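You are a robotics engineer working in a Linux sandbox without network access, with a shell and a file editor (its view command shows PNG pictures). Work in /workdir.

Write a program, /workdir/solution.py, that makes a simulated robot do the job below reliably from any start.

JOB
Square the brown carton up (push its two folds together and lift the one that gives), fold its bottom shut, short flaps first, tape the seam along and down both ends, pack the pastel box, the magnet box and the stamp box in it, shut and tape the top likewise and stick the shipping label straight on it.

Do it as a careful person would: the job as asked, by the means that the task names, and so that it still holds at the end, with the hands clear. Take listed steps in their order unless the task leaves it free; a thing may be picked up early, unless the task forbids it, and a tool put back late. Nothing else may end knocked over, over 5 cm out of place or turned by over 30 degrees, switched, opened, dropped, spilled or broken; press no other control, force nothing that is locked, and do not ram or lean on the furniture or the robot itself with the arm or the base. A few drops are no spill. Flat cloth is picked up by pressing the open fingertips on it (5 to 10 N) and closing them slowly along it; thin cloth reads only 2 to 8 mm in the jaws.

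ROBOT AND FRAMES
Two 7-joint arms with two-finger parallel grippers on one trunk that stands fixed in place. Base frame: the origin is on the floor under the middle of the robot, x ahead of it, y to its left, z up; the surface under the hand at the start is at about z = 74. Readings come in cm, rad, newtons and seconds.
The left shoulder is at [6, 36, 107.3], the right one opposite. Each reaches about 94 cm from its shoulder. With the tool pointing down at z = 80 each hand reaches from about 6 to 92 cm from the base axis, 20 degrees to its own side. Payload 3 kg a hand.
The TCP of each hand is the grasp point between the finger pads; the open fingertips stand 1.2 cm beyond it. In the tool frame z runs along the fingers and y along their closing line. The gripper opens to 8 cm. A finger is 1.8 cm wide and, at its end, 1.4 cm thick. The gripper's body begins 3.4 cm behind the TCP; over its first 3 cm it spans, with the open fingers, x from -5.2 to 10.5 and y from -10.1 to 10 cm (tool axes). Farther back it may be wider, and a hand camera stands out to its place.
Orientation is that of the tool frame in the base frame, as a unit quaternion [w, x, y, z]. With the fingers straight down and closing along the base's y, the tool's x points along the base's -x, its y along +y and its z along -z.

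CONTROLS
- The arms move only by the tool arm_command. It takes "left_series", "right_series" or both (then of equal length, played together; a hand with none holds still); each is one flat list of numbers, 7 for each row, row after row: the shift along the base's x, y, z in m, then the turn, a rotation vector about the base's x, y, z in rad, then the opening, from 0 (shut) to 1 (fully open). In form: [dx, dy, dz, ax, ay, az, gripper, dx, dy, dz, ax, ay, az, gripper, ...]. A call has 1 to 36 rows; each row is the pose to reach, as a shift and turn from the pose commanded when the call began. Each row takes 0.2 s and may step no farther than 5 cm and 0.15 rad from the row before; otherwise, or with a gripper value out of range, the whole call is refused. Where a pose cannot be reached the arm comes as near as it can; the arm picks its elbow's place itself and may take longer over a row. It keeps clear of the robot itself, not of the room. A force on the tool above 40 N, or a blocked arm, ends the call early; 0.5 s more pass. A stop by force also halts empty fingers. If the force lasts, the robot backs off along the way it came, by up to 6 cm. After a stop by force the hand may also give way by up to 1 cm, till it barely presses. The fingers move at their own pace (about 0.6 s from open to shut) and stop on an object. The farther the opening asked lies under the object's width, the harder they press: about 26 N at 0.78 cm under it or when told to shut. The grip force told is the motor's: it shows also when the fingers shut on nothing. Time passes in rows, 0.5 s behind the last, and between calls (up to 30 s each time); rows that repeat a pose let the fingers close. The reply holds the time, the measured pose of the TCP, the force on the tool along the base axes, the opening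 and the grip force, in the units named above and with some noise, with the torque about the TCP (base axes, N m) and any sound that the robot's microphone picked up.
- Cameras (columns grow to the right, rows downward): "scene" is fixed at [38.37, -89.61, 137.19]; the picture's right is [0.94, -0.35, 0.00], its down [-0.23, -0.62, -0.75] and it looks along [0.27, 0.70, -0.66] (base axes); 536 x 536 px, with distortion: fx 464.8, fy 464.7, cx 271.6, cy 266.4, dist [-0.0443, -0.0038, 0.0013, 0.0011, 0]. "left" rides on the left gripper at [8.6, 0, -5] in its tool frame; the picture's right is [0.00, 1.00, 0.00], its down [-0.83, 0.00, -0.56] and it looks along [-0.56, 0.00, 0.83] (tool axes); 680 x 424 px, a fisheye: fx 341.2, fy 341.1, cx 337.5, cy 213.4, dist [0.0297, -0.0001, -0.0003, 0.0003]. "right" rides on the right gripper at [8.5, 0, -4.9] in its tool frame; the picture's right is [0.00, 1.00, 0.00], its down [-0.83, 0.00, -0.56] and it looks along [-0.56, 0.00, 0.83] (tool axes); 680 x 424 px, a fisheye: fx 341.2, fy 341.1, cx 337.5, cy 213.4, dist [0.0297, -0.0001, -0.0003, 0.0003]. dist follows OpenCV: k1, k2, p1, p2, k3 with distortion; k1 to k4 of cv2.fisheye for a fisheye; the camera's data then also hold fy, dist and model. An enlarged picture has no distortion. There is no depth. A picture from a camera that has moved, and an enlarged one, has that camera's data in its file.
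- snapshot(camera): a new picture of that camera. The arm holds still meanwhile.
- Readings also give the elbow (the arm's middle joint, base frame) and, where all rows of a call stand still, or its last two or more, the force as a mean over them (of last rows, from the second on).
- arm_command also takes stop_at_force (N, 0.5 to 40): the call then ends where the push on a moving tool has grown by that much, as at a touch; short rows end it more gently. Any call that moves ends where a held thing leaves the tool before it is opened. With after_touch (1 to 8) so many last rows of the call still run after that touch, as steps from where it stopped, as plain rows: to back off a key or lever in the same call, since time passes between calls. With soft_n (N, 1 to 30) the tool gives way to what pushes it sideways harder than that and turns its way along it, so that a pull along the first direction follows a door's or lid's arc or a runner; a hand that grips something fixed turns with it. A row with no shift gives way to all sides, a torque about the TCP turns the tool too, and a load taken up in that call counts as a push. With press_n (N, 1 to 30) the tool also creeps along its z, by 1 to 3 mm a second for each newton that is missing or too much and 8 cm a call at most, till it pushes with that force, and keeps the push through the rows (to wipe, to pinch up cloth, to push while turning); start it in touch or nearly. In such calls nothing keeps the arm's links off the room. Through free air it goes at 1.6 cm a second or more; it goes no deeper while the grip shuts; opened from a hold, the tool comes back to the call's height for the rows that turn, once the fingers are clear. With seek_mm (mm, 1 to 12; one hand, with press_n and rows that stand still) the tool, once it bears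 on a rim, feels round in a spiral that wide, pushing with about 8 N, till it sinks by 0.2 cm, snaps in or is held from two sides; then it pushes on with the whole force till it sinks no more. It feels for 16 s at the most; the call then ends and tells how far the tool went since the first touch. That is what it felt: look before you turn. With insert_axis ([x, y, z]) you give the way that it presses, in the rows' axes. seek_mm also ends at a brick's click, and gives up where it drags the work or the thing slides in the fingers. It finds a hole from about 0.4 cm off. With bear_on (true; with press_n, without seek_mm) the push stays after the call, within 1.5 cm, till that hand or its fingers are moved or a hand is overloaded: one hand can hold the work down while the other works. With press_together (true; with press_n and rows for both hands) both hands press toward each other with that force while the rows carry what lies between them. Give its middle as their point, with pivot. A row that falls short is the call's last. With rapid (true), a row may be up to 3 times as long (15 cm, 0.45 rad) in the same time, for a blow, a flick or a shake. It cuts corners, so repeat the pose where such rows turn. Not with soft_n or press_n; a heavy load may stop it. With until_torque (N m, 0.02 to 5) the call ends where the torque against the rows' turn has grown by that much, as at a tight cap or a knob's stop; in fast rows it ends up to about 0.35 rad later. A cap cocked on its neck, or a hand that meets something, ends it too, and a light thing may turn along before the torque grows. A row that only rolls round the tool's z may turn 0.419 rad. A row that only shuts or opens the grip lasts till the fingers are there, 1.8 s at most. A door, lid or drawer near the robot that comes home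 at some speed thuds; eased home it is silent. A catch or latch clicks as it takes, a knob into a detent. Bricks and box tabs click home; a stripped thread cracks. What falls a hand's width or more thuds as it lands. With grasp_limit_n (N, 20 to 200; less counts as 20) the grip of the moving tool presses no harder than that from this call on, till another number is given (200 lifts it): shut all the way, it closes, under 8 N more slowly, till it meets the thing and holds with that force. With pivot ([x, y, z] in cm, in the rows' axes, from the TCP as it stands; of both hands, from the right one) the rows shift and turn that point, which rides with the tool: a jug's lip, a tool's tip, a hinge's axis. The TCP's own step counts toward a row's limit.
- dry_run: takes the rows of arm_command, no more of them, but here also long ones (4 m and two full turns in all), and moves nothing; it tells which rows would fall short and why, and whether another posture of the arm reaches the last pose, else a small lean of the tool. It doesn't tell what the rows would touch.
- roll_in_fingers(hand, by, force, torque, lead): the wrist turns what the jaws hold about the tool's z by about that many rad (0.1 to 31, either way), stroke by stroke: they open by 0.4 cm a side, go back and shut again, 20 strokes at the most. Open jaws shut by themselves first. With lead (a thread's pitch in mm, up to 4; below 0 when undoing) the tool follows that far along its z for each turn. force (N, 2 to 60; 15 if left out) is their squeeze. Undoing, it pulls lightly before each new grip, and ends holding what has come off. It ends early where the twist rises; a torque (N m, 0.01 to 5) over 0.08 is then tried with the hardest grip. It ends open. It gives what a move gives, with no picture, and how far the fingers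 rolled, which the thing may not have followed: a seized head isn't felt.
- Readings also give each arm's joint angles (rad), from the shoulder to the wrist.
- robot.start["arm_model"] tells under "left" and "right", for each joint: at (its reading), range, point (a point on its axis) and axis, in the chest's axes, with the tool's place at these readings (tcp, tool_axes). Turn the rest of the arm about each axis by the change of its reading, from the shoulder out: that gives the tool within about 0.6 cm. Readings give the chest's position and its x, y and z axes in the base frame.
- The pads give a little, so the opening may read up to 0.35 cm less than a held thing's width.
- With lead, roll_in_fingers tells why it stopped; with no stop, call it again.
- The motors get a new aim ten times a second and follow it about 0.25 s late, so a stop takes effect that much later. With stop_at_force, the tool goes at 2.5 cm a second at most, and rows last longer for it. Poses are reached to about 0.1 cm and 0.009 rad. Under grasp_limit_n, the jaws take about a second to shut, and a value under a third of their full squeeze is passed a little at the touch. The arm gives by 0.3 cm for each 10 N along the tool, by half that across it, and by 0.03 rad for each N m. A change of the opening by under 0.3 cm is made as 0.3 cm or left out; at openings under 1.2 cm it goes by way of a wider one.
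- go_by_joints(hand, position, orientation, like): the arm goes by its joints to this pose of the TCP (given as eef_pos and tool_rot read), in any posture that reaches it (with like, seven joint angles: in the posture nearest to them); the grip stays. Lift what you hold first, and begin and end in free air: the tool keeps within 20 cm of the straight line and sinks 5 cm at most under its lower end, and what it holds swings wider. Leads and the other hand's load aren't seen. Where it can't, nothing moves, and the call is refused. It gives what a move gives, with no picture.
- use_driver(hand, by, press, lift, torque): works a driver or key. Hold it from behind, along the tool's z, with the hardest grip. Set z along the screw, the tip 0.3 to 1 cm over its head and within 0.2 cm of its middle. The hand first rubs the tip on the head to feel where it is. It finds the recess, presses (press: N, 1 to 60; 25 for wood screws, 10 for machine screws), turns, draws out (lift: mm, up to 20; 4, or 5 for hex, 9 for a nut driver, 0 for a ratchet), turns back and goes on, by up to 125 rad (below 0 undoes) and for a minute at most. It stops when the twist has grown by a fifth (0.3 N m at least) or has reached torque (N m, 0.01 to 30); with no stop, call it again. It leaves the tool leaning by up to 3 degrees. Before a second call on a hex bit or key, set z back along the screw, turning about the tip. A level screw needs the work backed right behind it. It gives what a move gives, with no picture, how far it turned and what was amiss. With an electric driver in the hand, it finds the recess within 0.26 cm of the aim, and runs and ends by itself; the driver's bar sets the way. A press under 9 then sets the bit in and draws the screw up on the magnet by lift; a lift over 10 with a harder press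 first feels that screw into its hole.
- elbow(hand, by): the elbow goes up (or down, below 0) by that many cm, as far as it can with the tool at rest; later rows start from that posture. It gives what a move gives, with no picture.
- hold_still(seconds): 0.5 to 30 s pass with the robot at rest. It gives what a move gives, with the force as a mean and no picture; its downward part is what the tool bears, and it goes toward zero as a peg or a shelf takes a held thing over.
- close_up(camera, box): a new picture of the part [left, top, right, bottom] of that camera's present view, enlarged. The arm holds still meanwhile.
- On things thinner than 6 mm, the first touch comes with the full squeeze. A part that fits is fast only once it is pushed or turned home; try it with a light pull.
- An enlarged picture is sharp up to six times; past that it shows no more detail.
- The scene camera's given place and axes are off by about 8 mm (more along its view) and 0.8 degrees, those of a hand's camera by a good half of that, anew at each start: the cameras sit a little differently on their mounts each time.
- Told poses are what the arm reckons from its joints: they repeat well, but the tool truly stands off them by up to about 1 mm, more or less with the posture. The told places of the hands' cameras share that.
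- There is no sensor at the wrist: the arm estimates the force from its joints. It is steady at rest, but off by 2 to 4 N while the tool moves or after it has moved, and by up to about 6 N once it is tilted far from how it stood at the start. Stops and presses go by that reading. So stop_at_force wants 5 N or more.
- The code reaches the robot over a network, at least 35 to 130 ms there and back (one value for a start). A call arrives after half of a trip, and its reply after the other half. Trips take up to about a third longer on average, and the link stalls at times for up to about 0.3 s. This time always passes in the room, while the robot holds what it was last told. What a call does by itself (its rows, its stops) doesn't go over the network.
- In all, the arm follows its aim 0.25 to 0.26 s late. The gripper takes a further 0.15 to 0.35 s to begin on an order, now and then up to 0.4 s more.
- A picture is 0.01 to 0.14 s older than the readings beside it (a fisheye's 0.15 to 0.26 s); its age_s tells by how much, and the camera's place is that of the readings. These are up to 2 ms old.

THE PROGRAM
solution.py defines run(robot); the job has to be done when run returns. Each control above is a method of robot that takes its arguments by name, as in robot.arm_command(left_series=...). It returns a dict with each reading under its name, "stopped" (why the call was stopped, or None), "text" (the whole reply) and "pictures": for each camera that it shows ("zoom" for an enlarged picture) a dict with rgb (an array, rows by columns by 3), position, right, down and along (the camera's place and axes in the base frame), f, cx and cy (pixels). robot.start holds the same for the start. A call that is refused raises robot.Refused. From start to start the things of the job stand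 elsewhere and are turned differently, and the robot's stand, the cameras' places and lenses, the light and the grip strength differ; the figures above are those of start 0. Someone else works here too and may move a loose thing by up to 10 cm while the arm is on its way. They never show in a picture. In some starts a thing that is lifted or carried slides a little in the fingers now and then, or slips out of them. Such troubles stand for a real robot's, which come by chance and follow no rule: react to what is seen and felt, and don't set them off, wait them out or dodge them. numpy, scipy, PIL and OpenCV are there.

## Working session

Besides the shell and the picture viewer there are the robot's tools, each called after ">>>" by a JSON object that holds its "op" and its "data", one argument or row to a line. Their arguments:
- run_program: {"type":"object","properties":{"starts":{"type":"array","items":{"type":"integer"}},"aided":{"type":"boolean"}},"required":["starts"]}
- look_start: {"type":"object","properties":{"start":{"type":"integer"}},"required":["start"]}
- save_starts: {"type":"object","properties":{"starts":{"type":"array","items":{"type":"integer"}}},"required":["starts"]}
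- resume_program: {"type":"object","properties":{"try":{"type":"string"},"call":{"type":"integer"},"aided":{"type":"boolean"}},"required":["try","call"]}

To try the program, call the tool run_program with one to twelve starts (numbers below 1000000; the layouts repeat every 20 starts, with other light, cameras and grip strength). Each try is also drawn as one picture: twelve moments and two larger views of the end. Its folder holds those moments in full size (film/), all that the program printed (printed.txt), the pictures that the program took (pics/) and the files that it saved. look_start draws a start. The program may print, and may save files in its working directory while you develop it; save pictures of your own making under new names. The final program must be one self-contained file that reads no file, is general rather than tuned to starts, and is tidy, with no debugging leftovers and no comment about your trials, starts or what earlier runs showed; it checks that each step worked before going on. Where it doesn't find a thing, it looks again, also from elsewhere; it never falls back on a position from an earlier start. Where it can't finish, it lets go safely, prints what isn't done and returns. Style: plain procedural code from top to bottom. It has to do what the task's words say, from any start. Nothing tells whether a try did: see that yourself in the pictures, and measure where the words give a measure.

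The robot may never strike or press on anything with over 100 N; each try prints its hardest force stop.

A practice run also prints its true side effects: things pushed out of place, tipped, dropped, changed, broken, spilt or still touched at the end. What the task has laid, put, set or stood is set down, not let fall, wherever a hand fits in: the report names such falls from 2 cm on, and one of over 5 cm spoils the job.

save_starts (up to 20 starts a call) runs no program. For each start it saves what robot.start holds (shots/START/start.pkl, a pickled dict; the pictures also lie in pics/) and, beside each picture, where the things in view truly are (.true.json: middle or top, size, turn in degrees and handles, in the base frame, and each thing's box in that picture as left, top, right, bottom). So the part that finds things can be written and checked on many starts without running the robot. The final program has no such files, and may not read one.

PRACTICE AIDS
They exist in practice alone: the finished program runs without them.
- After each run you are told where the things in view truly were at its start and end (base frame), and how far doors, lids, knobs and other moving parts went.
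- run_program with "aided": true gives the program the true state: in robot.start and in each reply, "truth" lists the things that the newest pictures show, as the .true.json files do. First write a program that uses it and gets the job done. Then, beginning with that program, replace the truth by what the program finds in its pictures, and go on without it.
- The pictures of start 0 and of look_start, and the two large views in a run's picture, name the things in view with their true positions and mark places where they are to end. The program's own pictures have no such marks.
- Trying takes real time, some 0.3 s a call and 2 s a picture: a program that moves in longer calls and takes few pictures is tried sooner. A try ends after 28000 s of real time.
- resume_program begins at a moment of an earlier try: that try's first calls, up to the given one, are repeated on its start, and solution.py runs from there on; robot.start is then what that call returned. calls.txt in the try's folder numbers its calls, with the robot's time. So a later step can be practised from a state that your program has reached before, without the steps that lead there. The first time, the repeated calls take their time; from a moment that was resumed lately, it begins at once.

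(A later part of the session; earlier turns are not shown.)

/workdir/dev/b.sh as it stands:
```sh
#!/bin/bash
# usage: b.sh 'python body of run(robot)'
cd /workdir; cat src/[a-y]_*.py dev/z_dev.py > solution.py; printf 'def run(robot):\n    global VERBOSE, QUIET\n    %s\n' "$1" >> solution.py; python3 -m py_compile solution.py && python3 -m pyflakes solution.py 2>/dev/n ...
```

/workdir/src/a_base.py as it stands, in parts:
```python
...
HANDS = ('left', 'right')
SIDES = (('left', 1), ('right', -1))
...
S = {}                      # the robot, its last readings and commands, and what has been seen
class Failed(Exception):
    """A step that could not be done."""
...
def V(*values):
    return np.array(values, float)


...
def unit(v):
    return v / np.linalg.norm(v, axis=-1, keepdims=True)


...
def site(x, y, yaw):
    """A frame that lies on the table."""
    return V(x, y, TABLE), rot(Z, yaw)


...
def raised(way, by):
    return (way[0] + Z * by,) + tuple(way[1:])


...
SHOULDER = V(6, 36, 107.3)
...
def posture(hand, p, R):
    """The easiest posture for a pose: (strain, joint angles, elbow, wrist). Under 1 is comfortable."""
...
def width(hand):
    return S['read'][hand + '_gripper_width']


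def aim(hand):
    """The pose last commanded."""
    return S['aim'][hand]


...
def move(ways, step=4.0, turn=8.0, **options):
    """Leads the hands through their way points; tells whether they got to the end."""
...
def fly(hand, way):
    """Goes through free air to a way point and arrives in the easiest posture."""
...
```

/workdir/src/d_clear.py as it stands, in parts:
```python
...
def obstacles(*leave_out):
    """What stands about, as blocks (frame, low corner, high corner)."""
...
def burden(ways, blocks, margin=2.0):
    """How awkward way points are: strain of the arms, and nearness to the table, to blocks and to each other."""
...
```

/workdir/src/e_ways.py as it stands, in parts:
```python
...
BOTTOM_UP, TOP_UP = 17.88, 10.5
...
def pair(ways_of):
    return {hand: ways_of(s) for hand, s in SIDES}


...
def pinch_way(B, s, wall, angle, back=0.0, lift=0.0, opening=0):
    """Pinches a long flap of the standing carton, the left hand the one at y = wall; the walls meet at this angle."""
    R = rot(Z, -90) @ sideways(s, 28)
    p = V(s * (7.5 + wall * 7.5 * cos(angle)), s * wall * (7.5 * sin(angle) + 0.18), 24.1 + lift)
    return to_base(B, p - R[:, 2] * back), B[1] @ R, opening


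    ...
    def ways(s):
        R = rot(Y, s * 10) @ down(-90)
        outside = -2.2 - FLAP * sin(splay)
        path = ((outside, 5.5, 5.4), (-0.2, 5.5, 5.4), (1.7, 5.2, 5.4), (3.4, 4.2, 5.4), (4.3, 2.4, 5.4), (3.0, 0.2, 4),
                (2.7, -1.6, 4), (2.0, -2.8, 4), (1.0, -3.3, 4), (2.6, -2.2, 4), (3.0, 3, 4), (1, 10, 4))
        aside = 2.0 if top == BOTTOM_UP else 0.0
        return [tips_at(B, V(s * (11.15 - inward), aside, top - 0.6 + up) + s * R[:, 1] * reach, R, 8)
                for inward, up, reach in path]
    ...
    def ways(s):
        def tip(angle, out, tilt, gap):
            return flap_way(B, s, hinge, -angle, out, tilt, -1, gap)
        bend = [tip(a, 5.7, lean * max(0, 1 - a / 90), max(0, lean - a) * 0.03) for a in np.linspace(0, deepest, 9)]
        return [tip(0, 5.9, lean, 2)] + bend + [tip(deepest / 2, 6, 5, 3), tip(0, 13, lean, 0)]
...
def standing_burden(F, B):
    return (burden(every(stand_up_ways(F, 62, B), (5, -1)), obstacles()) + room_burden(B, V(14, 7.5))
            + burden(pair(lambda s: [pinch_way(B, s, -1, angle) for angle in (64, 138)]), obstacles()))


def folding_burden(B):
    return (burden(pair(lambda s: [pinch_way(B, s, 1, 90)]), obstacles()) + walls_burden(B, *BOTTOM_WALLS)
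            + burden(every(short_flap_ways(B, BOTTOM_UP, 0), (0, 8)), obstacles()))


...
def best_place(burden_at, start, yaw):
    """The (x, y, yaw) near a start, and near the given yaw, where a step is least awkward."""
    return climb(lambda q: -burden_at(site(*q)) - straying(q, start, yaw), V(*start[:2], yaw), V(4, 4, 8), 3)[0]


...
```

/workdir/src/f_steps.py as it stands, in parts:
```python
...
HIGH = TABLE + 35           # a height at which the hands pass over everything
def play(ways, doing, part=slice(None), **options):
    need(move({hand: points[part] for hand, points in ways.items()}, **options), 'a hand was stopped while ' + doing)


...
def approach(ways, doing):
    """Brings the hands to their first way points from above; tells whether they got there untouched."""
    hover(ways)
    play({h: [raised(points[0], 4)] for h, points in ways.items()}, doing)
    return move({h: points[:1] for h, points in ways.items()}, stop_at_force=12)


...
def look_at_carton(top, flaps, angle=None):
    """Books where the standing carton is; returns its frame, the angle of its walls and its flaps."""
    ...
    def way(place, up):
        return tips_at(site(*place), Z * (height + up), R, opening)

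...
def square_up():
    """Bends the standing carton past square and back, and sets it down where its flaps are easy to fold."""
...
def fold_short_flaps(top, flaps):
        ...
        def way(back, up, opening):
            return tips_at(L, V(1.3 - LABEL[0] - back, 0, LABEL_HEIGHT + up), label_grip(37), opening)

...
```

```bash
cd /workdir; cat src/f_steps.py; cat dev/z_dev.py
```

```text
# ---------------------------------------------------------------- steps that recur

HIGH = TABLE + 35           # a height at which the hands pass over everything


def play(ways, doing, part=slice(None), **options):
    need(move({hand: points[part] for hand, points in ways.items()}, **options), 'a hand was stopped while ' + doing)


def rise(*hands):
    low = {h: [(V(*aim(h)[0][:2], HIGH),)] for h in hands if aim(h)[0][2] < HIGH - 3}
    if low:
        move(low)


def hover(ways):
    """Brings the hands over their first way points, high above the work."""
    rise(*ways)
    for hand, points in ways.items():
        p, R, opening = points[0]
        fly(hand, (V(*p[:2], max(p[2], HIGH)), R, opening))


def approach(ways, doing):
    """Brings the hands to their first way points from above; tells whether they got there untouched."""
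    hover(ways)
    play({h: [raised(points[0], 4)] for h, points in ways.items()}, doing)
    return move({h: points[:1] for h, points in ways.items()}, stop_at_force=12)


def look_from_home():
    hover(home_ways(*S['carton'][:2]))
    return [snap(hand) for hand in HANDS]


def look_around(yaw, tilt, x, z):
    """A picture from each hand, over its own half of the table."""
    rise(*HANDS)
    for (hand, s), y in zip(SIDES, (6, -42)):
        fly(hand, (V(x, y, z), rot(Z, s * yaw) @ rot(Y, tilt) @ down(0), 8))
    return [snap(hand) for hand in HANDS]


def search(find, what, pictures=()):
    """Looks for a thing, from one further place after another until it is found."""
    found = find(pictures) if pictures else None
    for view in ((0, 20, 50, 118), (0, 25, 60, 114), (0, 10, 42, 114), (40, 15, 52, 114)):
        if found is None:
            pictures = list(pictures[-2:]) + look_around(*view)
            found = find(pictures)
    need(found is not None, what + ' was not found')
    return found


def look_at_carton(top, flaps, angle=None):
    """Books where the standing carton is; returns its frame, the angle of its walls and its flaps."""
    def find(pictures):
        q, fill = find_standing(pictures, S['carton'], top, flaps, angle)
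        return q if fill > 0.45 else None

    S['pictures'] = look_from_home()
    q = search(find, 'the standing carton', S['pictures'])
    S['carton'] = q[:3]
    return site(*q[:3]), q[3], q[4:]


def press_to(hand, newtons):
    for _ in range(4):
        missing = newtons - force(hand)[2]
        if missing > 3:
            shift(hand, -Z * min(0.4, missing * 0.025))


def drag_path(start, goal, burden_at):
    """A curve between two places on the table that keeps a thing clear of the others."""
    def path(bow):
        return [start + (goal - start) * t + V(*bow, 0) * 4 * t * (1 - t) for t in np.linspace(0, 1, 9)]
    return path(climb(lambda bow: -sum(burden_at(site(*q)) for q in path(bow)) - 0.05 * bow @ bow, (0, 0), V(3, 3), 3)[0])


def drag(name, path, height, grips, opening, newtons):
    """Presses the fingertips on a thing and takes it along a path; grips are rotations in the thing's frame."""
    def way(place, up):
        return tips_at(site(*place), Z * (height + up), R, opening)

    choices = []
    for hand in HANDS:
        for R in grips:
            choices.append((burden({hand: [way(place, 0) for place in path[::4]]}, obstacles(name), 1), hand, R))
    _, hand, R = min(choices, key=lambda choice: choice[0])
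    if approach({hand: [way(path[0], 0.8)]}, 'reaching for a thing to draw it aside'):
        go(hand, way(path[0], -0.6), step=0.5, stop_at_force=newtons)
        press_to(hand, newtons + 1)
        up = to_base(aim(hand), Z * TIP)[2] - TABLE - height
        go(hand, *[way(place, up) for place in path[1:]], step=1.2, turn=4)
    shift(hand, Z * 6)


def slide_carton(burden_at, yaw, top, flaps, walls):
    """Slides the carton between both hands to where the next step is easy, and returns its frame."""
    B = site(*S['carton'])
    for _ in range(3):
        path = [site(*place) for place in best_slide(burden_at, S['carton'], yaw, walls)]
        if approach(pair(lambda s: [wall_way(B, s, *walls, 1.8)]), 'reaching for the walls'):
            move(pair(lambda s: [wall_way(B, s, *walls, -0.3)]), step=0.6)
            if move(pair(lambda s: [wall_way(A, s, *walls, -0.3) for A in path[1:]]), step=1.2, turn=5):
                B = path[-1]
        S['carton'] = V(*(pos('left') + pos('right'))[:2] / 2, azimuth(pos('left') - pos('right')) - 90)
        move(pair(lambda s: [wall_way(site(*S['carton']), s, walls[0] + up, walls[1], 2.5) for up in (0, 8)]))
        B, _, flaps = look_at_carton(top, flaps)
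        if burden_at(B) < burden_at(path[-1]) + 3 and abs(wrap(S['carton'][2] - plan_of(path[-1])[2])) < 8:
            return B, flaps
    raise Failed('the carton could not be slid to its place')


# ---------------------------------------------------------------- the job

def survey():
    rise(*HANDS)
    pictures = [p for view in ((0, 20, 50, 118), (50, 10, 50, 110), (-90, 10, 50, 108)) for p in look_around(*view)]
    learn_cast(pictures)
    calibrate(pictures)
    S['table'] = find_table(pictures)
    S['card'] = search(find_card, 'the instruction card', pictures)
    S['gun'] = search(find_gun, 'the tape gun', pictures)
    S['label'] = search(find_label, 'the label', pictures)
    S['boxes'] = {name: search(lambda seen: find_box(seen, name), 'the ' + name, pictures) for name in BOXES}
    S['carton'] = search(find_flat, 'the flat carton', pictures)


def look_at_lying():
    def find(pictures):
        q, fill = find_lying(pictures, S['carton'])
        return q if fill > 0.6 else None

    q = search(find, 'the lying carton', look_from_home())
    S['carton'] = q[:3]
    return site(*q[:3]), q[3]


def open_carton():
    """Draws the flat carton clear of the other things, pushes its folds together and lifts one."""
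    drags = 0
    for _ in range(8):
        F, angle = look_at_lying()
        if angle > 45:
            S['angle'] = angle
            return
        goal = best_place(opening_burden, S['carton'], 0)
        if drags < 4 and opening_burden(F) > opening_burden(site(*goal)) + 1.5:
            drags += 1
            path = drag_path(S['carton'], goal, lambda B: room_burden(B, FLAT, (1,), 10))
            drag('carton', path, 1.25, (down(90), down(-90)), 8, 10)
            S['carton'] = goal
            continue
        ways = fold_ways(F, angle)
        if approach(ways, 'reaching for the folds'):
            move({h: points[1:] for h, points in ways.items()}, step=1.0)
        move({h: [(aim(h)[0] + F[1] @ V(0, s * 1.0, 0.5),), (aim(h)[0] + F[1] @ V(0, s * 2, 8),)] for h, s in SIDES}, step=2)
    raise Failed('the flat carton did not open')


def stand_up():
    """Stands the opened carton on its top flaps."""
    F, angle = site(*S['carton']), S['angle']
    goal = best_place(lambda B: standing_burden(F, B), S['carton'], 80)
    ways = stand_up_ways(F, angle, site(*goal))
    approach(ways, 'reaching for a flap')
    play(ways, 'reaching for a flap', slice(1, 3), step=2)
    grip('left', 0)
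    need(width('left') > 0.15, 'the flap was missed')
    play(ways, 'standing the carton up', slice(3, -1), step=2.5, turn=6)
    go('left', ways['left'][-1], step=0.7)
    grip('left', 4)
    shift('left', -7 * aim('left')[1][:, 2])
    S['carton'] = goal


def square_up():
    """Bends the standing carton past square and back, and sets it down where its flaps are easy to fold."""
    angle = 65
    for _ in range(6):
        B, angle, _ = look_at_carton(BOTTOM_UP, (0, 0, 0, 0), angle)
        start, goal = S['carton'], best_place(folding_burden, S['carton'], 60)
        if abs(angle - 90) > 6:
            wall, stages = -1, [(B, a) for a in (*np.linspace(angle, 140, 8), *np.linspace(140, 89, 6))]
        elif abs(goal[2] - start[2]) > 8 or folding_burden(B) > folding_burden(site(*goal)) + 1:
            wall, stages = 1, [(site(*(start + (goal - start) * t)), angle) for t in np.linspace(0, 1, 6)]
        else:
            return
        approach(pair(lambda s: [pinch_way(B, s, wall, angle, back=4, opening=4)]), 'reaching for the long flaps')
        if move(pair(lambda s: [pinch_way(B, s, wall, angle, opening=4)]), stop_at_force=10):
            move({h: [(None, None, 0)] for h in HANDS})
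            if min(width(h) for h in HANDS) > 0.15:
                last, angle = stages[-1]
                move(pair(lambda s: [pinch_way(A, s, wall, a, lift=0.5) for A, a in stages] + [pinch_way(last, s, wall, angle)]),
                     step=1.5, turn=5)
                S['carton'] = plan_of(last)
        move({h: [(None, None, 4)] for h in HANDS})
        move({h: [(aim(h)[0] - 7 * aim(h)[1][:, 2],)] for h in HANDS})
    raise Failed('the carton did not stay square')


def fold_short_flaps(top, flaps):
    B = site(*S['carton'])
    for _ in range(3):
        ways = short_flap_ways(B, top, max(0, -min(flaps[2:])))
        if approach(ways, 'reaching for the short flaps'):
            move({h: points[1:] for h, points in ways.items()}, step=1.5)
        B, _, flaps = look_at_carton(top, (*flaps[:2], 90, 90))
        if min(flaps[2:]) > 50:
            return flaps
    raise Failed('the short flaps did not stay folded')


def fold_bottom():
    flaps = fold_short_flaps(BOTTOM_UP, (0, 0, 0, 0))
    S['flaps'] = slide_carton(lambda B: taping_burden(B, BOTTOM_UP), 18, BOTTOM_UP, flaps, BOTTOM_WALLS)[1]


def hold_shut(B, top, flaps):
    """Shuts the long flaps with both hands and leaves the left one holding them down."""
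    ways = shut_long_ways(B, top, np.clip(min(flaps[:2]), -5, 40))
    approach(ways, 'reaching for the long flaps')
    play(ways, 'shutting the long flaps', slice(1, None), step=1.5)
    press_to('right', 14)
    go('left', flap_way((to_base(B, X * 4.5), B[1]), 1, (7.67, top - 0.2), 45, 5, gap=3), hold_way(B, top, -4, 3, 10))
    go('left', hold_way(B, top, -5, 2.5, 4.5), hold_way(B, top, -5, 0.8, 2), hold_way(B, top, -5, 0, 0.6), step=1.2)
    go('left', hold_way(B, top, -5, 0, -0.3), step=0.5)
    press_to('left', 22)
    go('right', raised(aim('right'), 3), (aim('right')[0] + B[1] @ V(0, -10, 14),))


def take_gun():
    for attempt in range(4):
        G = site(*S['gun'])
        hover({'right': [(to_base(G, V(-10 - 3 * attempt, 0, 0)), G[1] @ down(0), 5)]})
        place = find_gun([snap('right')])
        if place is None:
            continue
        S['gun'], G = place, site(*place)
        way = gun_way(G)[:2] + (5,)
        go('right', raised(way, 12), raised(way, 3))
        if go('right', way, stop_at_force=8):
            grip('right', 0)
            S['held'] = snap('right')
            if abs(width('right') - 2.15) < 0.4 and go('right', raised(way, 3)[:2], step=0.7):
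                return
        grip('right', 5)
    raise Failed('the tape gun could not be taken')


def return_gun():
    way = gun_way(site(*S['gun']))
    go('right', raised(way, 22), raised(way, 2), step=3, turn=6)
    go('right', raised(way, -0.6), step=0.5, stop_at_force=6)
    grip('right', 5)
    shift('right', Z * 10)


def run_tape(B, top):
    """Tapes from the far end wall over the seam and down the near end wall."""
    def along(stages, **options):
        return go('right', *[gun_way(gun_frame(B, top, *stage)) for stage in stages], **options)

    start = gun_way(gun_frame(B, top, *TAPE_ON[0]))
    go('right', (V(*aim('right')[0][:2], TABLE + 27),), step=2.5)
    go('right', (start[0] + B[1] @ V(0, -10, 3), start[1]), start, step=2.5, turn=6)
    S['held2'] = snap('right')
    along(TAPE_ON[1:2], step=2.5)
    along(TAPE_ON[2:], step=0.8, turn=3.5)
    go('left', hold_way(B, top, -5, 0, 4), hold_way(B, top, 2, 6, 5, 0, 45), hold_way(B, top, 2, 6, 0.7, 0, 45), step=2)
    go('left', hold_way(B, top, 2, 6, -0.4, 0, 45), step=0.5)
    press_to('left', 25)
    for stage in TAPE_OFF + TAPE_CUT[:2]:
        along([stage], step=0.8, turn=3.5)
    along(TAPE_CUT[2:], step=2, turn=7)
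    shift('left', B[1] @ V(0, 8, 14))


def seal(top):
    B = site(*S['carton'])
    hold_shut(B, top, S['flaps'])
    take_gun()
    run_tape(B, top)
    return_gun()
    flaps = look_at_carton(top, (90, 90, 90, 90))[2]
    need(min(flaps[:2]) > 65, 'the tape does not hold the flaps shut')


def tape_bottom():
    seal(BOTTOM_UP)


def turn_over():
    B = slide_carton(tumbling_burden, -10, BOTTOM_UP, (90, 90, 90, 90), BOTTOM_WALLS)[0]
    approach(tumble_ways(B, 0), 'reaching for the walls')
    for turned in (0, 90):
        ways = tumble_ways(B, turned)
        play(ways, 'reaching for the walls', slice(1))
        play(ways, 'taking hold of the carton', slice(1, 2), step=0.6)
        play(ways, 'turning the carton over', slice(2, -2), step=2.5)
        play(ways, 'setting the carton down', slice(-2, None), step=0.6)
    move(pair(lambda s: [tumble_way(B, s, (-4, 8.9), 180, 4, 12, 45)]))
    S['flaps'] = look_at_carton(TOP_UP, (0, 0, 0, 0))[2]


def open_top():
    """Slides the carton to where it is packed and bends its flaps out of the way."""
    B, flaps = slide_carton(packing_burden, 60, TOP_UP, S['flaps'], OPEN_WALLS)
    for ways in (splay_long_ways(B), splay_short_ways(B)):
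        approach(ways, 'reaching into the carton')
        play(ways, 'bending the top flaps out', slice(1, None), step=1.5)
    S['flaps'] = look_at_carton(TOP_UP, (-72, -72, -15, -15))[2]
    need(max(S['flaps'][:2]) < -45, 'the long flaps did not stay bent out')


def carton_blocks():
    B = site(*S['carton'])
    return [(B, (-11.4, -7.9, 0), (11.4, 7.9, 10.3)), (B, (-11, -15, 10), (11, 15, 13)), (B, (-13.5, -7.5, 10), (13.5, 7.5, 17.5))]


def box_grasp(name, place):
    """The easier of the two ways to take a box that lies at a place: (burden, way point)."""
    size = S['boxes'][name][1]
    blocks = obstacles(name) + carton_blocks()
    ways = [(V(*place[:2], TABLE + size[2] + 0.15), box_grip(rot(Z, place[2] + k) @ X), min(8, size[1] + 2.0)) for k in (0, 180)]
    return min(((burden({'left': [way, raised(way, 8)]}, blocks, 0.7), way) for way in ways), key=lambda choice: choice[0])


def draw_box_clear(name):
    """Draws a box over the table to where it is easier to take."""
    start, size = S['boxes'][name]
    blocks = obstacles(name) + carton_blocks()

    def room(B):
        balls = outline_balls(B, size[:2] / 2, (1,))
        return (3 * crowding(balls, blocks, 1.2) + 3 * max(0.0, S['table'][0] + 1 - balls[:, 0].min()) ** 2
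                + 3 * max(0.0, balls[:, 1].max() + 1 - S['table'][2]) ** 2)

    def ease(q):
        return -(box_grasp(name, q)[0] + sum(room(site(*(start + (q - start) * t))) for t in (0.33, 0.67, 1))
                 + 0.01 * np.hypot(*(q - start)[:2]) ** 2 + 0.001 * (q[2] - start[2]) ** 2)

    tries = sorted((start + V(r * cos(a), r * sin(a), 0) for r in (4, 9) for a in range(0, 360, 45)), key=ease)
    goal = climb(ease, tries[-1], V(2, 2, 10), 2)[0]
    grips = [down(yaw) @ rot(Y, lean) for yaw in range(0, 360, 45) for lean in (-18, 0, 18)]
    drag(name, drag_path(start, goal, room), size[2], grips, 1.6, 7)
    S['boxes'][name] = goal, size


def take_box(name):
    """Looks at a box from close by and lifts it; tells whether it is in the fingers."""
    place, size = S['boxes'][name]
    cost, way = box_grasp(name, place)
    if cost > 4:
        draw_box_clear(name)
        return False
    hover({'left': [way[:2] + (8,)]})
    go('left', raised(way, 17)[:2])
    found = find_box([snap('left')], name, place)
    if found is None or np.hypot(*(found[0] - place)[:2]) > 3:
        return False
    S['boxes'][name] = found
    way = box_grasp(name, found[0])[1]
    go('left', raised(way, 4))
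    if go('left', way, stop_at_force=8):
        grip('left', 0)
        if abs(width('left') - size[1] + 0.1) < 0.5 and shift('left', Z * 3, step=1):
            return True
    grip('left', way[2])
    return False


def put_box(name, floor):
    """Sets the held box down in the middle of the carton; tells whether it stayed in the fingers till then."""
    size = S['boxes'][name][1]
    way = packing_way(site(*S['carton']), max(floor, 0.85) + size[2] + 0.15)[:2]
    if not go('left', (V(*aim('left')[0][:2], TABLE + 24),), (V(*way[0][:2], TABLE + 24), way[1]), step=3, turn=7):
        return False
    go('left', raised(way, 2.5), step=2)
    go('left', way, step=1, stop_at_force=8)
    held = width('left') > size[1] - 0.6
    grip('left', size[1] + 1.2)
    go('left', (V(*aim('left')[0][:2], TABLE + 25),), step=2.5)
    return held


def pack():
    floor = 0.35
    for name in BOXES:
        for _ in range(7):
            move({'right': [(V(45, -55, HIGH), down(40))]})
            if take_box(name) and put_box(name, floor):
                break
            S['boxes'][name] = search(lambda seen: find_box(seen, name), 'the ' + name)
        else:
            raise Failed('the %s could not be packed' % name)
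        size = S['boxes'].pop(name)[1]
        S['flaps'] = look_at_carton(TOP_UP, S['flaps'])[2]
        find_box(S['pictures'], name, S['carton'], floor)
        floor += size[2]


def fold_top():
    flaps = fold_short_flaps(TOP_UP, S['flaps'])
    for _ in range(3):
        ways = raise_long_ways(site(*S['carton']), -flaps[:2])
        if approach(ways, 'reaching for the long flaps'):
            move({h: points[1:] for h, points in ways.items()}, step=1.5)
        flaps = look_at_carton(TOP_UP, (35, 35, 90, 90))[2]
        if min(flaps[:2]) > 5:
            S['flaps'] = slide_carton(lambda B: taping_burden(B, TOP_UP), 18, TOP_UP, flaps, TOP_WALLS)[1]
            return
    raise Failed('the long flaps did not stay folded')


def tape_top():
    seal(TOP_UP)


def take_label():
    for _ in range(4):
        L = site(*S['label'])
        hover({'left': [(to_base(L, X * -8), L[1] @ down(0), 8)]})
        place = find_label([snap('left')])
        S['label'] = search(find_label, 'the label') if place is None else place
        L = site(*S['label'])

        def way(back, up, opening):
            return tips_at(L, V(1.3 - LABEL[0] - back, 0, LABEL_HEIGHT + up), label_grip(37), opening)

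        approach({'left': [way(6, -0.5, 4)]}, 'reaching for the label')
        go('left', way(0, -0.5, 4), step=1.5)
        go('left', way(0, 0, 0), step=0.3)
        grip('left', 0)
        go('left', way(3, 1, 0), way(10, 4, 0), step=0.7)
        go('left', way(10, 16, 0), step=1.5)
        S['held'] = snap('left')
        return


def stick_label():
    B = slide_carton(labelling_burden, 0, TOP_UP, (90, 90, 90, 90), TOP_WALLS)[0]
    take_label()
    go('left', label_way(B, -1, 16, 37), step=3, turn=6)
    go('left', label_way(B, -0.9, 9, 37), step=1.5)
    arc = [label_way(B, 5.7 - reach * cos(a), reach * sin(a), dip)
           for a, reach, dip in ((48, 10.2, 37), (40, 10.2, 37), (30, 10, 37), (20, 9.9, 40), (14, 9.85, 45))]
    go('left', *arc, step=0.5)
    go('left', label_way(B, -3.9, 2.2, 47, 1.2), step=0.3)
    go('left', label_way(B, -7, 2.2, 47, 1.2), label_way(B, -12, 6, 47, 1.2), step=0.7)
    look_at_carton(TOP_UP, (90, 90, 90, 90))


STEPS = [survey, open_carton, stand_up, square_up, fold_bottom, tape_bottom, turn_over, open_top, pack, fold_top, tape_top, stick_label]


# ================= development wrapper =================
import pickle, time, traceback
_T = {}
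class Spy:
    def __init__(self, robot, n):
        self.r, self.n, self.start, self.Refused = robot, n, robot.start, robot.Refused
    def __getattr__(self, name):
        def call(**kw):
            self.n += 1
            try: r = getattr(self.r, name)(**kw)
            except self.Refused as e:
                print(f'   #{self.n} REFUSED {name} {str(e)[:150]}'); raise
            if name == 'snapshot': _T.update({t['name'].replace('brown carton ', ''): dict(t, n=self.n) for t in r.get('truth') or []})
            m = ' | '.join(l for l in r['text'].split('\n') if not l.startswith(('clock', 'left_', 'right_', 'chest')) and 'joints allow' not in l and 'stops so far' not in l and 'picture' not in l)
            if VERBOSE and name == 'arm_command' or (m and name != 'snapshot' and not ('as much as was asked' in m and QUIET)):
                print(f'   #{self.n} {name[:6]}', ' '.join(f"{h[0].upper()}{np.round(r[h + '_eef_pos'], 1).tolist()}F{np.round(r[h + '_contact_force']).astype(int).tolist()}w{r[h + '_gripper_width']:.1f}" for h in HANDS if h + '_series' in kw or kw.get('hand') == h).replace(' ', ''), m[:150])
            return r
        return call
VERBOSE = False; QUIET = True
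def rd(a, k=1): return str(np.round(np.asarray(a, float), k).tolist()).replace(' ', '')
def fresh(): return {k: t for k, t in _T.items() if t['n'] > S['robot'].n - 8}
def true_standing(yaw):
    T = fresh(); pv = {k: V(*t['pivot']) for k, t in T.items() if k.endswith('flap')}
    us = [V(*t['axis']) for k, t in T.items() if k.endswith('flap') and k.split()[0] in ('front', 'back')]
    u = us[0] * np.sign(us[0] @ V(cos(yaw), sin(yaw), 0))
    pv.update({k.replace('brown carton', 'front'): V(*t['centre']) for k, t in T.items() if k in ('brown carton', 'back wall', 'left wall', 'right wall')})
    m = {w: np.mean([p for k, p in pv.items() if k.startswith(w)], 0) for w in ('front', 'back', 'left', 'right') if any(k.startswith(w) for k in pv)}
    c = (m['front'] + m['back']) / 2 if 'front' in m and 'back' in m else (m['left'] + m['right']) / 2
    return V(c[0], c[1], azimuth(u))
def flaps_now():
    T = fresh()
    return ' '.join(e[0] + ':' + ','.join(f"{T[k]['now']:.0f}" if k in T else '?' for k in [f'{w} {e} flap' for w in ('front', 'back', 'left', 'right')]) for e in ('bottom', 'top')) + ' th' + ','.join(f"{T[k]['now']:.0f}" for k in ('right wall', 'left wall') if k in T)[:3]
LOG = []
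def _wrap(name, show):
    f = globals()[name]
    def g(*a, **k):
        t = time.process_time(); r = f(*a, **k)
        try: s = show(r, *a, **k)
        except Exception as e: s = f'{r} ({e!r})'[:150]
        if s: print(f"  #{S['robot'].n} {name}: {s}" + (f' {time.process_time() - t:.0f}s' if time.process_time() - t > 3 else ''))
        if name.startswith('find_') and a: LOG.append((name, [{x: y for x, y in p.items() if x not in ('free', 'seen')} for p in a[0]], a[1:], k, r, fresh()))
        return r
    globals()[name] = g
def _lying(r, *a):
    s = f'{rd(r[0])} fill {r[1]:.2f}'
    if 'brown carton' in fresh():
        t = fresh()['brown carton']; yaw = t['yaw'] + 90; c = V(*t['centre']) - rot(Z, yaw) @ Y * 7.5
        s += f" err {rd(r[0][:3] - V(c[0], c[1], yaw))} {flaps_now().split()[-1]}"
    return s
def _standing(r, *a):
    s = f'{rd(r[0][:3])}{rd(r[0][3:], 0)} fill {r[1]:.2f}'
    if fresh(): s += f' err {rd(r[0][:3] - true_standing(r[0][2]))} {flaps_now()}'
    return s
def _thing(name, dy, per):
    def show(r, pics, *a, **k):
        n = a[0] if name is None else name
        if r is None: return f'{n} NOT FOUND'
        q = r[0] if isinstance(r, tuple) else r; t = fresh().get(n) or (_T.get(n) if len(pics) > 4 else None)
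        return f'{n[:6]} {rd(q)}' + (f" err {rd([q[0] - t['centre'][0], q[1] - t['centre'][1], wrap(q[2] - t['yaw'] - dy, per)])} z{t['centre'][2]} tilt{t['tilt']}" if t else '')
    return show
_wrap('find_lying', _lying); _wrap('find_standing', _standing)
_wrap('find_gun', _thing('red tape gun', 0, 360)); _wrap('find_box', _thing(None, 0, 180)); _wrap('find_label', _thing('shipping label', 90, 360))
_wrap('best_place', lambda r, *a: rd(r, 0)); _wrap('best_slide', lambda r, *a: rd(r[-1], 0))
def dev_run(robot, steps, resume=None, first=0, last=99):
    begin(robot); n = 0
    if resume:
        old = pickle.load(open(f'/workdir/runs/{resume}/state{first}.pkl', 'rb')); n = old.pop('n'); S.update(old)
    S['robot'] = Spy(robot, n)
    try:
        for i, step in list(enumerate(steps))[first:last + 1]:
            print(f"== {i} {getattr(step, '__name__', '')} at call {S['robot'].n} t={S['read']['clock']:.0f}")
            pickle.dump({**{k: v for k, v in S.items() if k not in ('robot', 'read', 'pictures')}, 'n': S['robot'].n}, open(f'state{i}.pkl', 'wb'))
            step()
        print(f"== end at call {S['robot'].n} t={S['read']['clock']:.0f}")
        pickle.dump({**{k: v for k, v in S.items() if k not in ('robot', 'read', 'pictures')}, 'n': S['robot'].n}, open(f'state{i + 1}.pkl', 'wb'))
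    except Exception:
        print('FAILED at call', S['robot'].n, ''.join(traceback.format_exc().splitlines(True)[-7:]))
    pickle.dump((S['mount'], S['cast'], S.get('table'), LOG), open('log.pkl', 'wb'))
```

```bash
cd /workdir; python3 - <<'E'
import re
p='src/f_steps.py'; s=open(p).read()
old=s[s.index("def rise(*hands):"):s.index("def approach(")]
new='''def overhead(hand, way):
    """A way point raised over everything, and drawn toward the shoulder as far as the reach demands."""
    p, R = V(*way[0][:2], max(way[0][2], HIGH)), way[1]
    inward = unit((SHOULDER * V(1, dict(SIDES)[hand], 1) - p) * V(1, 1, 0))
    p = min((p + inward * d for d in range(0, 13, 2)), key=lambda q: max(posture(hand, q, R)[0], 2.5))
    return (p,) + tuple(way[1:])


def rise(*hands):
    low = {h: [raised(aim(h), 4), overhead(h, aim(h))] for h in hands if aim(h)[0][2] < HIGH - 4}
    if low:
        move(low)


def hover(ways):
    """Brings the hands over their first way points, high above the work."""
    rise(*ways)
    for hand, points in ways.items():
        fly(hand, overhead(hand, points[0]))


'''
s=s.replace(old,new); open(p,'w').write(s)
E
dev/b.sh 'dev_run(robot,STEPS,"049_start0",3,4)'
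```

```text
(no output)
```

>>> {"op": "resume_program", "data": {
  "try": "049_start0",
  "call": 89,
  "aided": true
}}

```text
start 0: the program ran to its end; ended at 208 s after 46 calls; force stops 0; side effects: none; picture: runs/051_start0/film.png
truly, at the start (base frame, cm): brown carton middle [61.0, -26.5, 74.2], turned -90.0 degrees; pastel box middle [48.6, -7.0, 75.3], turned 79.0 degrees; brown carton inside top [56.6, -26.5, 81.8], turned -90.0 degrees; magnet box middle [56.2, 10.5, 75.6], turned -86.0 degrees; stamp box middle [58.4, -8.4, 75.8], turned 36.0 degrees; shipping label middle [72.0, 2.5, 81.5], turned -90.0 degrees; label feeder middle [74.6, 2.5, 77.7], turned -90.0 degrees; brown carton back bottom flap middle [52.1, -41.5, 75.1], turned to 0.0 degrees (shut 90.0, open 0.0); brown carton back wall middle [61.0, -41.5, 75.1], turned to 178.0 degrees (shut 90.0, open 0.0); brown carton right bottom flap middle [52.5, -45.0, 74.4], turned to -0.0 degrees (shut 90.0, open 0.0); brown carton right wall middle [61.0, -45.0, 74.4], turned to 2.0 degrees (shut 90.0, open 0.0); brown carton back top flap middle [69.9, -41.5, 75.1], turned to 0.0 degrees (shut 90.0, open 0.0); brown carton right top flap middle [69.5, -45.0, 74.4], turned to -0.0 degrees (shut 90.0, open 0.0); brown carton front bottom flap middle [52.1, -26.5, 74.2], turned to 0.0 degrees (shut 90.0, open 0.0); brown carton left bottom flap middle [52.5, -23.0, 74.8], turned to 0.0 degrees (shut 90.0, open 0.0); brown carton left wall middle [61.0, -23.0, 74.8], turned to 2.0 degrees (shut 90.0, open 0.0)
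truly, at the end (base frame, cm): brown carton middle [50.3, -23.0, 86.6], turned -118.0 degrees; pastel box middle [48.6, -7.0, 75.3], turned 79.0 degrees; brown carton inside top [57.1, -26.6, 91.1], turned -118.0 degrees; magnet box middle [56.2, 10.5, 75.6], turned -86.0 degrees; stamp box middle [58.4, -8.4, 75.8], turned 36.0 degrees; shipping label middle [72.0, 2.5, 81.5], turned -90.0 degrees; brown carton left bottom flap middle [62.0, -17.3, 95.1], turned to -1.4 degrees (shut 90.0, open 0.0); brown carton right bottom flap middle [51.5, -37.1, 95.1], turned to -0.0 degrees (shut 90.0, open 0.0); brown carton front bottom flap middle [50.3, -23.1, 95.5], turned to 0.2 degrees (shut 90.0, open 0.0); brown carton back bottom flap middle [63.2, -31.5, 95.5], turned to -0.2 degrees (shut 90.0, open 0.0); brown carton left wall middle [62.0, -17.4, 86.6], turned to 84.5 degrees (shut 90.0, open 0.0); brown carton right wall middle [51.5, -37.1, 86.6], turned to 84.5 degrees (shut 90.0, open 0.0); brown carton back wall middle [63.2, -31.4, 86.6], turned to 95.5 degrees (shut 90.0, open 0.0); brown carton left top flap middle [62.0, -17.4, 78.2], turned to 0.0 degrees (shut 90.0, open 0.0); brown carton right top flap middle [51.5, -37.1, 78.2], turned to -0.0 degrees (shut 90.0, open 0.0); brown carton front top flap middle [50.3, -23.1, 77.8], turned to 0.3 degrees (shut 90.0, open 0.0)
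truly, parts that move: brown carton back bottom flap turns from 90 (shut) to 0 (open) degrees: 0 at the start, -0.2 to 0.1 on the way, -0.2 at the end; brown carton back wall turns from 90 (shut) to 0 (open) degrees: 178 at the start, 90.6 to 178 on the way, 95.5 at the end; brown carton right bottom flap turns from 90 (shut) to 0 (open) degrees: -0 at the start, -0 to -0 on the way, -0 at the end; brown carton right wall turns from 90 (shut) to 0 (open) degrees: 2 at the start, 2 to 89.4 on the way, 84.5 at the end; brown carton back top flap turns from 90 (shut) to 0 (open) degrees: 0 at the start, 0 to 0.3 on the way, 0.3 at the end; brown carton right top flap turns from 90 (shut) to 0 (open) degrees: -0 at the start, -0 to -0 on the way, -0 at the end; brown carton front bottom flap turns from 90 (shut) to 0 (open) degrees: 0 at the start, 0 to 0.3 on the way, 0.2 at the end; brown carton left bottom flap turns from 90 (shut) to 0 (open) degrees: 0 at the start, -1.4 to 0 on the way, -1.4 at the end
== 3 square_up at call 89 t=144
  #97 find_standing: [55.7,-30.6,79.8][64.0,-1.0,-1.0,-1.0,-3.0] fill 0.95 err [-0.1,0.1,-0.5] b:0,0,0,-0 t:0,?,0,-0 th65,
  #97 best_place: [57.0,-29.0,60.0]
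  #115 find_standing: [55.5,-30.7,79.4][88.0,0.0,-0.0,-1.0,-6.0] fill 0.96 err [-0.2,0.1,-0.2] b:0,-0,-1,-0 t:?,?,0,-0 th89,
  #115 best_place: [56.0,-28.0,62.0]
  #131 find_standing: [56.6,-27.2,62.5][83.0,-1.0,-5.0,-6.0,-4.0] fill 0.97 err [-0.2,-0.0,0.6] b:0,-0,-1,-0 t:0,?,0,-0 th84,
  #131 best_place: [61.0,-27.0,60.0]
   #135 arm_co L[63.9,-20.0,108.3]F[-1,2,-2]w4.0R[45.9,-31.2,107.4]F[0,0,1]w4.0 left hand out of reach, approached as far as the arm can: row 1 (row 1: the arm is stretched; short by 1.9 cm and 0.0 rad)
FAILED at call 135     ~~~~^^^^^^^^^^^^^^^^^^^^^^^^^^^^^^^^^^^^^^^^^^^^^^^^^^^^^^^^^^^^^^^^^^
  File "solution.py", line 1001, in play
    need(move({hand: points[part] for hand, points in ways.items()}, **options), 'a hand was stopped while ' + doing)
    ~~~~^^^^^^^^^^^^^^^^^^^^^^^^^^^^^^^^^^^^^^^^^^^^^^^^^^^^^^^^^^^^^^^^^^^^^^^^^^^^^^^^^^^^^^^^^^^^^^^^^^^^^^^^^^^^^
  File "solution.py", line 25, in need
    raise Failed(trouble)
<run_path>.Failed: a hand was stopped while reaching for the long flaps
```

```bash
cd /workdir; python3 - <<'E'
p='src/f_steps.py'; s=open(p).read()
old=s[s.index("def square_up():"):s.index("def fold_short_flaps(")]
new='''def square_up():
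    """Bends the standing carton past square and back, and sets it down where its flaps are easy to fold."""
    angle = 65
    for _ in range(6):
        B, angle, _ = look_at_carton(BOTTOM_UP, (0, 0, 0, 0), angle)
        start = S['carton']
        wall, goal = (1, best_place(folding_burden, start, 60)) if angle > 76 else (-1, start)
        if abs(angle - 90) < 6 and abs(goal[2] - start[2]) < 8 and folding_burden(B) < folding_burden(site(*goal)) + 1.5:
            return
        stages = [(site(*(start + (goal - start) * t)), angle) for t in np.linspace(0, 1, 6)]
        stages += [(site(*goal), a) for a in (*np.linspace(angle, 140, 8), *np.linspace(140, 90, 6))]
        if (approach(pair(lambda s: [pinch_way(B, s, wall, angle, back=4, opening=4)]), 'reaching for the long flaps')
                and move(pair(lambda s: [pinch_way(B, s, wall, angle, opening=4)]), stop_at_force=10)):
            move({h: [(None, None, 0)] for h in HANDS})
            if min(width(h) for h in HANDS) > 0.15:
                move(pair(lambda s: [pinch_way(A, s, wall, a, lift=0.5) for A, a in stages] + [pinch_way(site(*goal), s, wall, 90)]),
                     step=1.5, turn=5)
                S['carton'], angle = goal, 90
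        move({h: [(None, None, 4)] for h in HANDS})
        move({h: [(aim(h)[0] - 5 * aim(h)[1][:, 2],)] for h in HANDS})
    raise Failed('the carton did not stay square')


'''
s=s.replace(old,new)
s=s.replace("""    play({h: [raised(points[0], 4)] for h, points in ways.items()}, doing)
    return move""","""    move({h: [raised(points[0], 4)] for h, points in ways.items()})
    return move""")
s=s.replace("def approach(ways, doing):","def approach(ways):")
import re
s=re.sub(r"(approach\(.*?), '(reaching[^']*)'\)", r"\1)", s)
open(p,'w').write(s)
p='src/e_ways.py'; s=open(p).read()
s=s.replace("pinch_way(B, s, -1, angle) for angle in (64, 138)]","pinch_way(B, s, -1, angle, back=3) for angle in (64, 138)]")
s=s.replace("burden(pair(lambda s: [pinch_way(B, s, 1, 90)]), obstacles())","burden(pair(lambda s: [pinch_way(B, s, 1, angle, back=3) for angle in (90, 138)]), obstacles())")
open(p,'w').write(s)
E
grep -n "approach(" src/f_steps.py | cut -c1-150; dev/b.sh 'dev_run(robot,STEPS,"049_start0",3,5)'
```

```text
33:def approach(ways):
100:    if approach({hand: [way(path[0], 0.8)]}):
113:        if approach(pair(lambda s: [wall_way(B, s, *walls, 1.8)])):
166:        if approach(ways):
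177:    approach(ways)
199:        if (approach(pair(lambda s: [pinch_way(B, s, wall, angle, back=4, opening=4)]))
215:        if approach(ways):
231:    approach(ways)
304:    approach(tumble_ways(B, 0))
319:        approach(ways)
416:        if approach(ways):
440:        approach({'left': [way(6, -0.5, 4)]})
```

>>> {"op": "resume_program", "data": {
  "try": "049_start0",
  "call": 89,
  "aided": true
}}

```text
start 0: the program ran to its end; ended at 268 s after 80 calls; force stops 1, the hardest at 55 N; side effects: parcel back bottom is still touched; parcel front bottom is still touched; picture: runs/052_start0/film.png
truly, at the start (base frame, cm): brown carton middle [61.0, -26.5, 74.2], turned -90.0 degrees; pastel box middle [48.6, -7.0, 75.3], turned 79.0 degrees; brown carton inside top [56.6, -26.5, 81.8], turned -90.0 degrees; magnet box middle [56.2, 10.5, 75.6], turned -86.0 degrees; stamp box middle [58.4, -8.4, 75.8], turned 36.0 degrees; shipping label middle [72.0, 2.5, 81.5], turned -90.0 degrees; label feeder middle [74.6, 2.5, 77.7], turned -90.0 degrees; brown carton back bottom flap middle [52.1, -41.5, 75.1], turned to 0.0 degrees (shut 90.0, open 0.0); brown carton back wall middle [61.0, -41.5, 75.1], turned to 178.0 degrees (shut 90.0, open 0.0); brown carton right bottom flap middle [52.5, -45.0, 74.4], turned to -0.0 degrees (shut 90.0, open 0.0); brown carton right wall middle [61.0, -45.0, 74.4], turned to 2.0 degrees (shut 90.0, open 0.0); brown carton back top flap middle [69.9, -41.5, 75.1], turned to 0.0 degrees (shut 90.0, open 0.0); brown carton right top flap middle [69.5, -45.0, 74.4], turned to -0.0 degrees (shut 90.0, open 0.0); brown carton front bottom flap middle [52.1, -26.5, 74.2], turned to 0.0 degrees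 (shut 90.0, open 0.0); brown carton left bottom flap middle [52.5, -23.0, 74.8], turned to 0.0 degrees (shut 90.0, open 0.0); brown carton left wall middle [61.0, -23.0, 74.8], turned to 2.0 degrees (shut 90.0, open 0.0)
truly, at the end (base frame, cm): brown carton middle [54.4, -19.2, 86.6], turned -162.0 degrees; pastel box middle [48.6, -7.0, 75.3], turned 79.0 degrees; magnet box middle [56.2, 10.5, 75.6], turned -86.0 degrees; stamp box middle [58.4, -8.4, 75.8], turned 36.0 degrees; shipping label middle [72.0, 2.5, 81.5], turned -90.0 degrees; brown carton back bottom flap middle [58.8, -33.0, 95.4], turned to 12.5 degrees (shut 90.0, open 0.0); brown carton front bottom flap middle [54.6, -20.0, 95.4], turned to 13.6 degrees (shut 90.0, open 0.0); brown carton left bottom flap middle [63.8, -24.3, 92.1], turned to 77.7 degrees (shut 90.0, open 0.0); brown carton back wall middle [59.0, -33.8, 86.6], turned to 90.0 degrees (shut 90.0, open 0.0); brown carton left wall middle [67.4, -23.1, 86.6], turned to 90.0 degrees (shut 90.0, open 0.0); brown carton right bottom flap middle [49.6, -28.7, 92.1], turned to 79.0 degrees (shut 90.0, open 0.0); brown carton front top flap middle [54.3, -19.1, 77.8], turned to -1.5 degrees (shut 90.0, open 0.0); brown carton right wall middle [46.0, -29.9, 86.6], turned to 90.0 degrees (shut 90.0, open 0.0); brown carton back top flap middle [59.0, -33.6, 77.8], turned to 3.4 degrees (shut 90.0, open 0.0); brown carton left top flap middle [67.4, -23.1, 78.2], turned to 0.0 degrees (shut 90.0, open 0.0); brown carton right top flap middle [46.0, -29.9, 78.2], turned to -0.0 degrees (shut 90.0, open 0.0)
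truly, parts that move: brown carton back bottom flap turns from 90 (shut) to 0 (open) degrees: 0 at the start, -0.1 to 12.6 on the way, 12.5 at the end; brown carton back wall turns from 90 (shut) to 0 (open) degrees: 178 at the start, 90 to 178 on the way, 90 at the end; brown carton right bottom flap turns from 90 (shut) to 0 (open) degrees: -0 at the start, -0.6 to 79 on the way, 79 at the end; brown carton right wall turns from 90 (shut) to 0 (open) degrees: 2 at the start, 2 to 90 on the way, 90 at the end; brown carton back top flap turns from 90 (shut) to 0 (open) degrees: 0 at the start, 0 to 3.4 on the way, 3.4 at the end; brown carton right top flap turns from 90 (shut) to 0 (open) degrees: -0 at the start, -0 to -0 on the way, -0 at the end; brown carton front bottom flap turns from 90 (shut) to 0 (open) degrees: 0 at the start, -0.1 to 13.6 on the way, 13.6 at the end; brown carton left bottom flap turns from 90 (shut) to 0 (open) degrees: 0 at the start, -1.5 to 77.8 on the way, 77.7 at the end
== 3 square_up at call 89 t=144
  #97 find_standing: [55.6,-30.5,80.4][64.0,0.0,-1.0,-4.0,-4.0] fill 0.95 err [-0.2,0.2,0.1] b:0,0,0,-0 t:0,?,0,-0 th65,
  #115 find_standing: [55.3,-30.5,80.2][87.0,2.0,-2.0,-4.0,-4.0] fill 0.95 err [-0.2,0.2,-0.6] b:0,-0,-2,-0 t:?,?,0,-0 th88,
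  #115 best_place: [56.0,-28.0,60.0]
  #131 find_standing: [56.3,-28.2,60.5][87.0,-3.0,-2.0,-5.0,-4.0] fill 0.97 err [-0.1,0.0,0.4] b:0,0,-1,-1 t:0,?,0,-0 th88,
  #131 best_place: [56.0,-28.0,60.0]
== 4 fold_bottom at call 131 t=205
  #147 find_standing: [56.3,-28.3,60.0][90.0,2.0,-1.0,90.0,90.0] fill 0.95 err [-0.2,-0.1,0.2] b:0,0,78,79 t:0,?,0,-0 th88,
  #147 best_slide: [56.0,-26.0,18.0]
  #164 find_standing: [56.6,-26.0,17.7][90.0,4.0,-1.0,90.0,90.0] fill 0.97 err [-0.1,-0.2,-0.3] b:1,1,77,79 t:1,0,0,-0 th89,
== 5 tape_bottom at call 164 t=259
   #169 arm_co L[59.4,-17.4,98.0]F[-4,8,3]w8.0R[63.3,-32.6,98.5]F[2,-7,1]w8.0 stopped in row 12 (left hand): the force on the tool passed its limit at 55 N (the readings are from after the stop); the commanded pose is now the me
FAILED at call 169     ~~~~^^^^^^^^^^^^^^^^^^^^^^^^^^^^^^^^^^^^^^^^^^^^^^^^^^^^^^^^^^^
  File "solution.py", line 1001, in play
    need(move({hand: points[part] for hand, points in ways.items()}, **options), 'a hand was stopped while ' + doing)
    ~~~~^^^^^^^^^^^^^^^^^^^^^^^^^^^^^^^^^^^^^^^^^^^^^^^^^^^^^^^^^^^^^^^^^^^^^^^^^^^^^^^^^^^^^^^^^^^^^^^^^^^^^^^^^^^^^
  File "solution.py", line 25, in need
    raise Failed(trouble)
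<run_path>.Failed: a hand was stopped while shutting the long flaps
```

```bash
cd /workdir; ls dev; grep -n "def " dev/steps.py; sed -n '/^def .*short/,/^def [a-z_]*long/p' dev/steps.py | head -70
```

```text
b.sh
cal.pkl
e1.py
e10.py
e11.py
e12.py
e13.py
e14.py
e15.py
e16.py
e17.py
e18.py
e19.py
e2.py
e20.py
e21.py
e22.py
e23.py
e24.py
e25.py
e26.py
e27.py
e28.py
e29.py
e3.py
e30.py
e31.py
e32.py
e33.py
e34.py
e35.py
e4.py
e5.py
e6.py
e7.py
e8.py
e9.py
h.py
k1.py
k2.py
k3.py
k4.py
k5.py
k6.py
kin.py
lay.py
lay2.py
layouts.pkl
lib.py
mk.sh
mont.py
ov.py
p1.py
s1.py
sites.pkl
steps.py
util.py
v1.py
v2.py
v3.py
v4.py
v5.py
v6.py
v7.py
v8.py
v9.py
z_dev.py
2:def box_frame():
6:def put(B,p,R=None,g=None): return (B[0]+B[1]@V(*p), None if R is None else B[1]@R, g)
8:def short_flaps(B,rim):
14:        def corner(d,z,k): return put(B,V(s*(11.15-d),2.0,rim-0.4+z)+out*k-R[:,2]*1.2,R,8)
22:def long_flaps(B,rim):
26:        def tip(a,r,gap=0):
36:def gun_pose(B,s,z,psi):
39:def tq(h): return f"T{np.round(S['r'][h+'_wrist_torque'],2).tolist()} "
40:def tp():
44:def inside_frame(beta):
52:def lean_press(B,s,z,tilt,gap):
55:def slide(B,c,beta,z,tilt):
64:def pad_press(B,s,at,a,gap,lift=0,el=13):
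70:def turn_over(B):
71:    def rep(t): print(t,[np.round(B[1].T@force(h),1).tolist() for h in HANDS],msg()[:80],jt('left'),jt('right'))
73:        def both(*ws): return {h:[pad_press(B,s,at,*w) for w in ws] for h,s in SIDES}
79:def splay(B,rim,amax):
82:        def tip(a,r,tilt,gap=0):
91:def fly(h,p,R):
93:def pack_R(w,phi):
95:def pack(B,name,floor,phi,off,first=False):
109:def flap_tip(B,s,half,rim,a,r,tilt,side,gap=0):
115:def splay2(B,half,rim,amax,tilt,hold=0):
118:        def tip(a,r,t,gap=0): return flap_tip(B,s,half,rim,-a,r,t,-1,gap)
123:def pack2(B,name,floor,phi,voff,drop,yaw=0):
138:def short2(B,rim,a0,hold):
143:        def corner(d,z,k): return put(B,V(s*(11.15-d),2.0 if rim>15 else 0,rim-0.4+z)+out*k-R[:,2]*1.2,R,8)
150:def long2(B,rim,a0,hold):
153:        def edge(a,gap):
157:        def tip(a,r,gap=0): return flap_tip(B,s,7.67,rim,a,r,30,1,gap)
164:def press_to(h,f):
169:def hold_pose(B,top,s,v,dz,a=45,t=30):
172:def handover(B,top,a0):
176:        def tip(a,r,gap=0): return flap_tip(Bs,s,7.67,rim,a,r,30,1,gap)
184:def tape(B,top):
186:    def run_to(*a,step=0.8,turn=0.06):
def short_flaps(B,rim):
    """rim: height of the long flaps' hinges"""
    ways={}
    for h,s in (('left',1),('right',-1)):
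        R=rot(Y,s*10)@down(-90)
        out=R[:,1]*np.sign(R[0,1])*s
        def corner(d,z,k): return put(B,V(s*(11.15-d),2.0,rim-0.4+z)+out*k-R[:,2]*1.2,R,8)
        w=[corner(-2.2,12,5.4),corner(-2.2,5.5,5.4),corner(-0.2,5.5,5.4),corner(1.7,5.2,5.4),corner(3.4,4.2,5.4),corner(4.3,2.4,5.4),
           corner(3.0,0.2,4),corner(2.7,-1.6,4),corner(2.0,-2.8,4),corner(1.0,-3.3,4),corner(2.6,-2.2,4),corner(3.0,3,4),corner(1,10,4)]
        ways[h]=w
    move(left=ways['left'][:1],right=ways['right'][:1]); fl(st('left')+st('right')+msg())
    for a,b in ((1,3),(3,6),(6,8),(8,10),(10,13)):
        move(left=ways['left'][a:b],right=ways['right'][a:b],step=1.5); fl(f'{b} '+st('left')+st('right')+msg())

def long_flaps(B,rim):
def short2(B,rim,a0,hold):
    W={}; o=max(0,7.5*np.sin(rad(-a0)))
    for h,s in SIDES:
        R=rot(Y,s*10)@down(-90)
        out=R[:,1]*np.sign(R[0,1])*s
        def corner(d,z,k): return put(B,V(s*(11.15-d),2.0 if rim>15 else 0,rim-0.4+z)+out*k-R[:,2]*1.2,R,8)
        W[h]=[corner(-2.2-o,12,5.4),corner(-2.2-o,5.5,5.4),corner(-0.2,5.5,5.4),corner(1.7,5.2,5.4),corner(3.4,4.2,5.4),corner(4.3,2.4,5.4),
           corner(3.0,0.2,4),corner(2.7,-1.6,4),corner(2.0,-2.8,4),corner(1.0,-3.3,4),corner(2.6,-2.2,4),corner(3.0,3,4),corner(1,10,4)]
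    for h in HANDS: fly(h,W[h][0][0]+Z*3,W[h][0][1])
    for a,b in ((0,1),(1,6),(6,10),(10,13)):
        move(**{h:W[h][a:b] for h in W},step=1.5 if a else 4); fl(f'{b} '+st('left')+st('right')+msg())
        if b==10: S['robot'].hold_still(seconds=hold)
def long2(B,rim,a0,hold):
```

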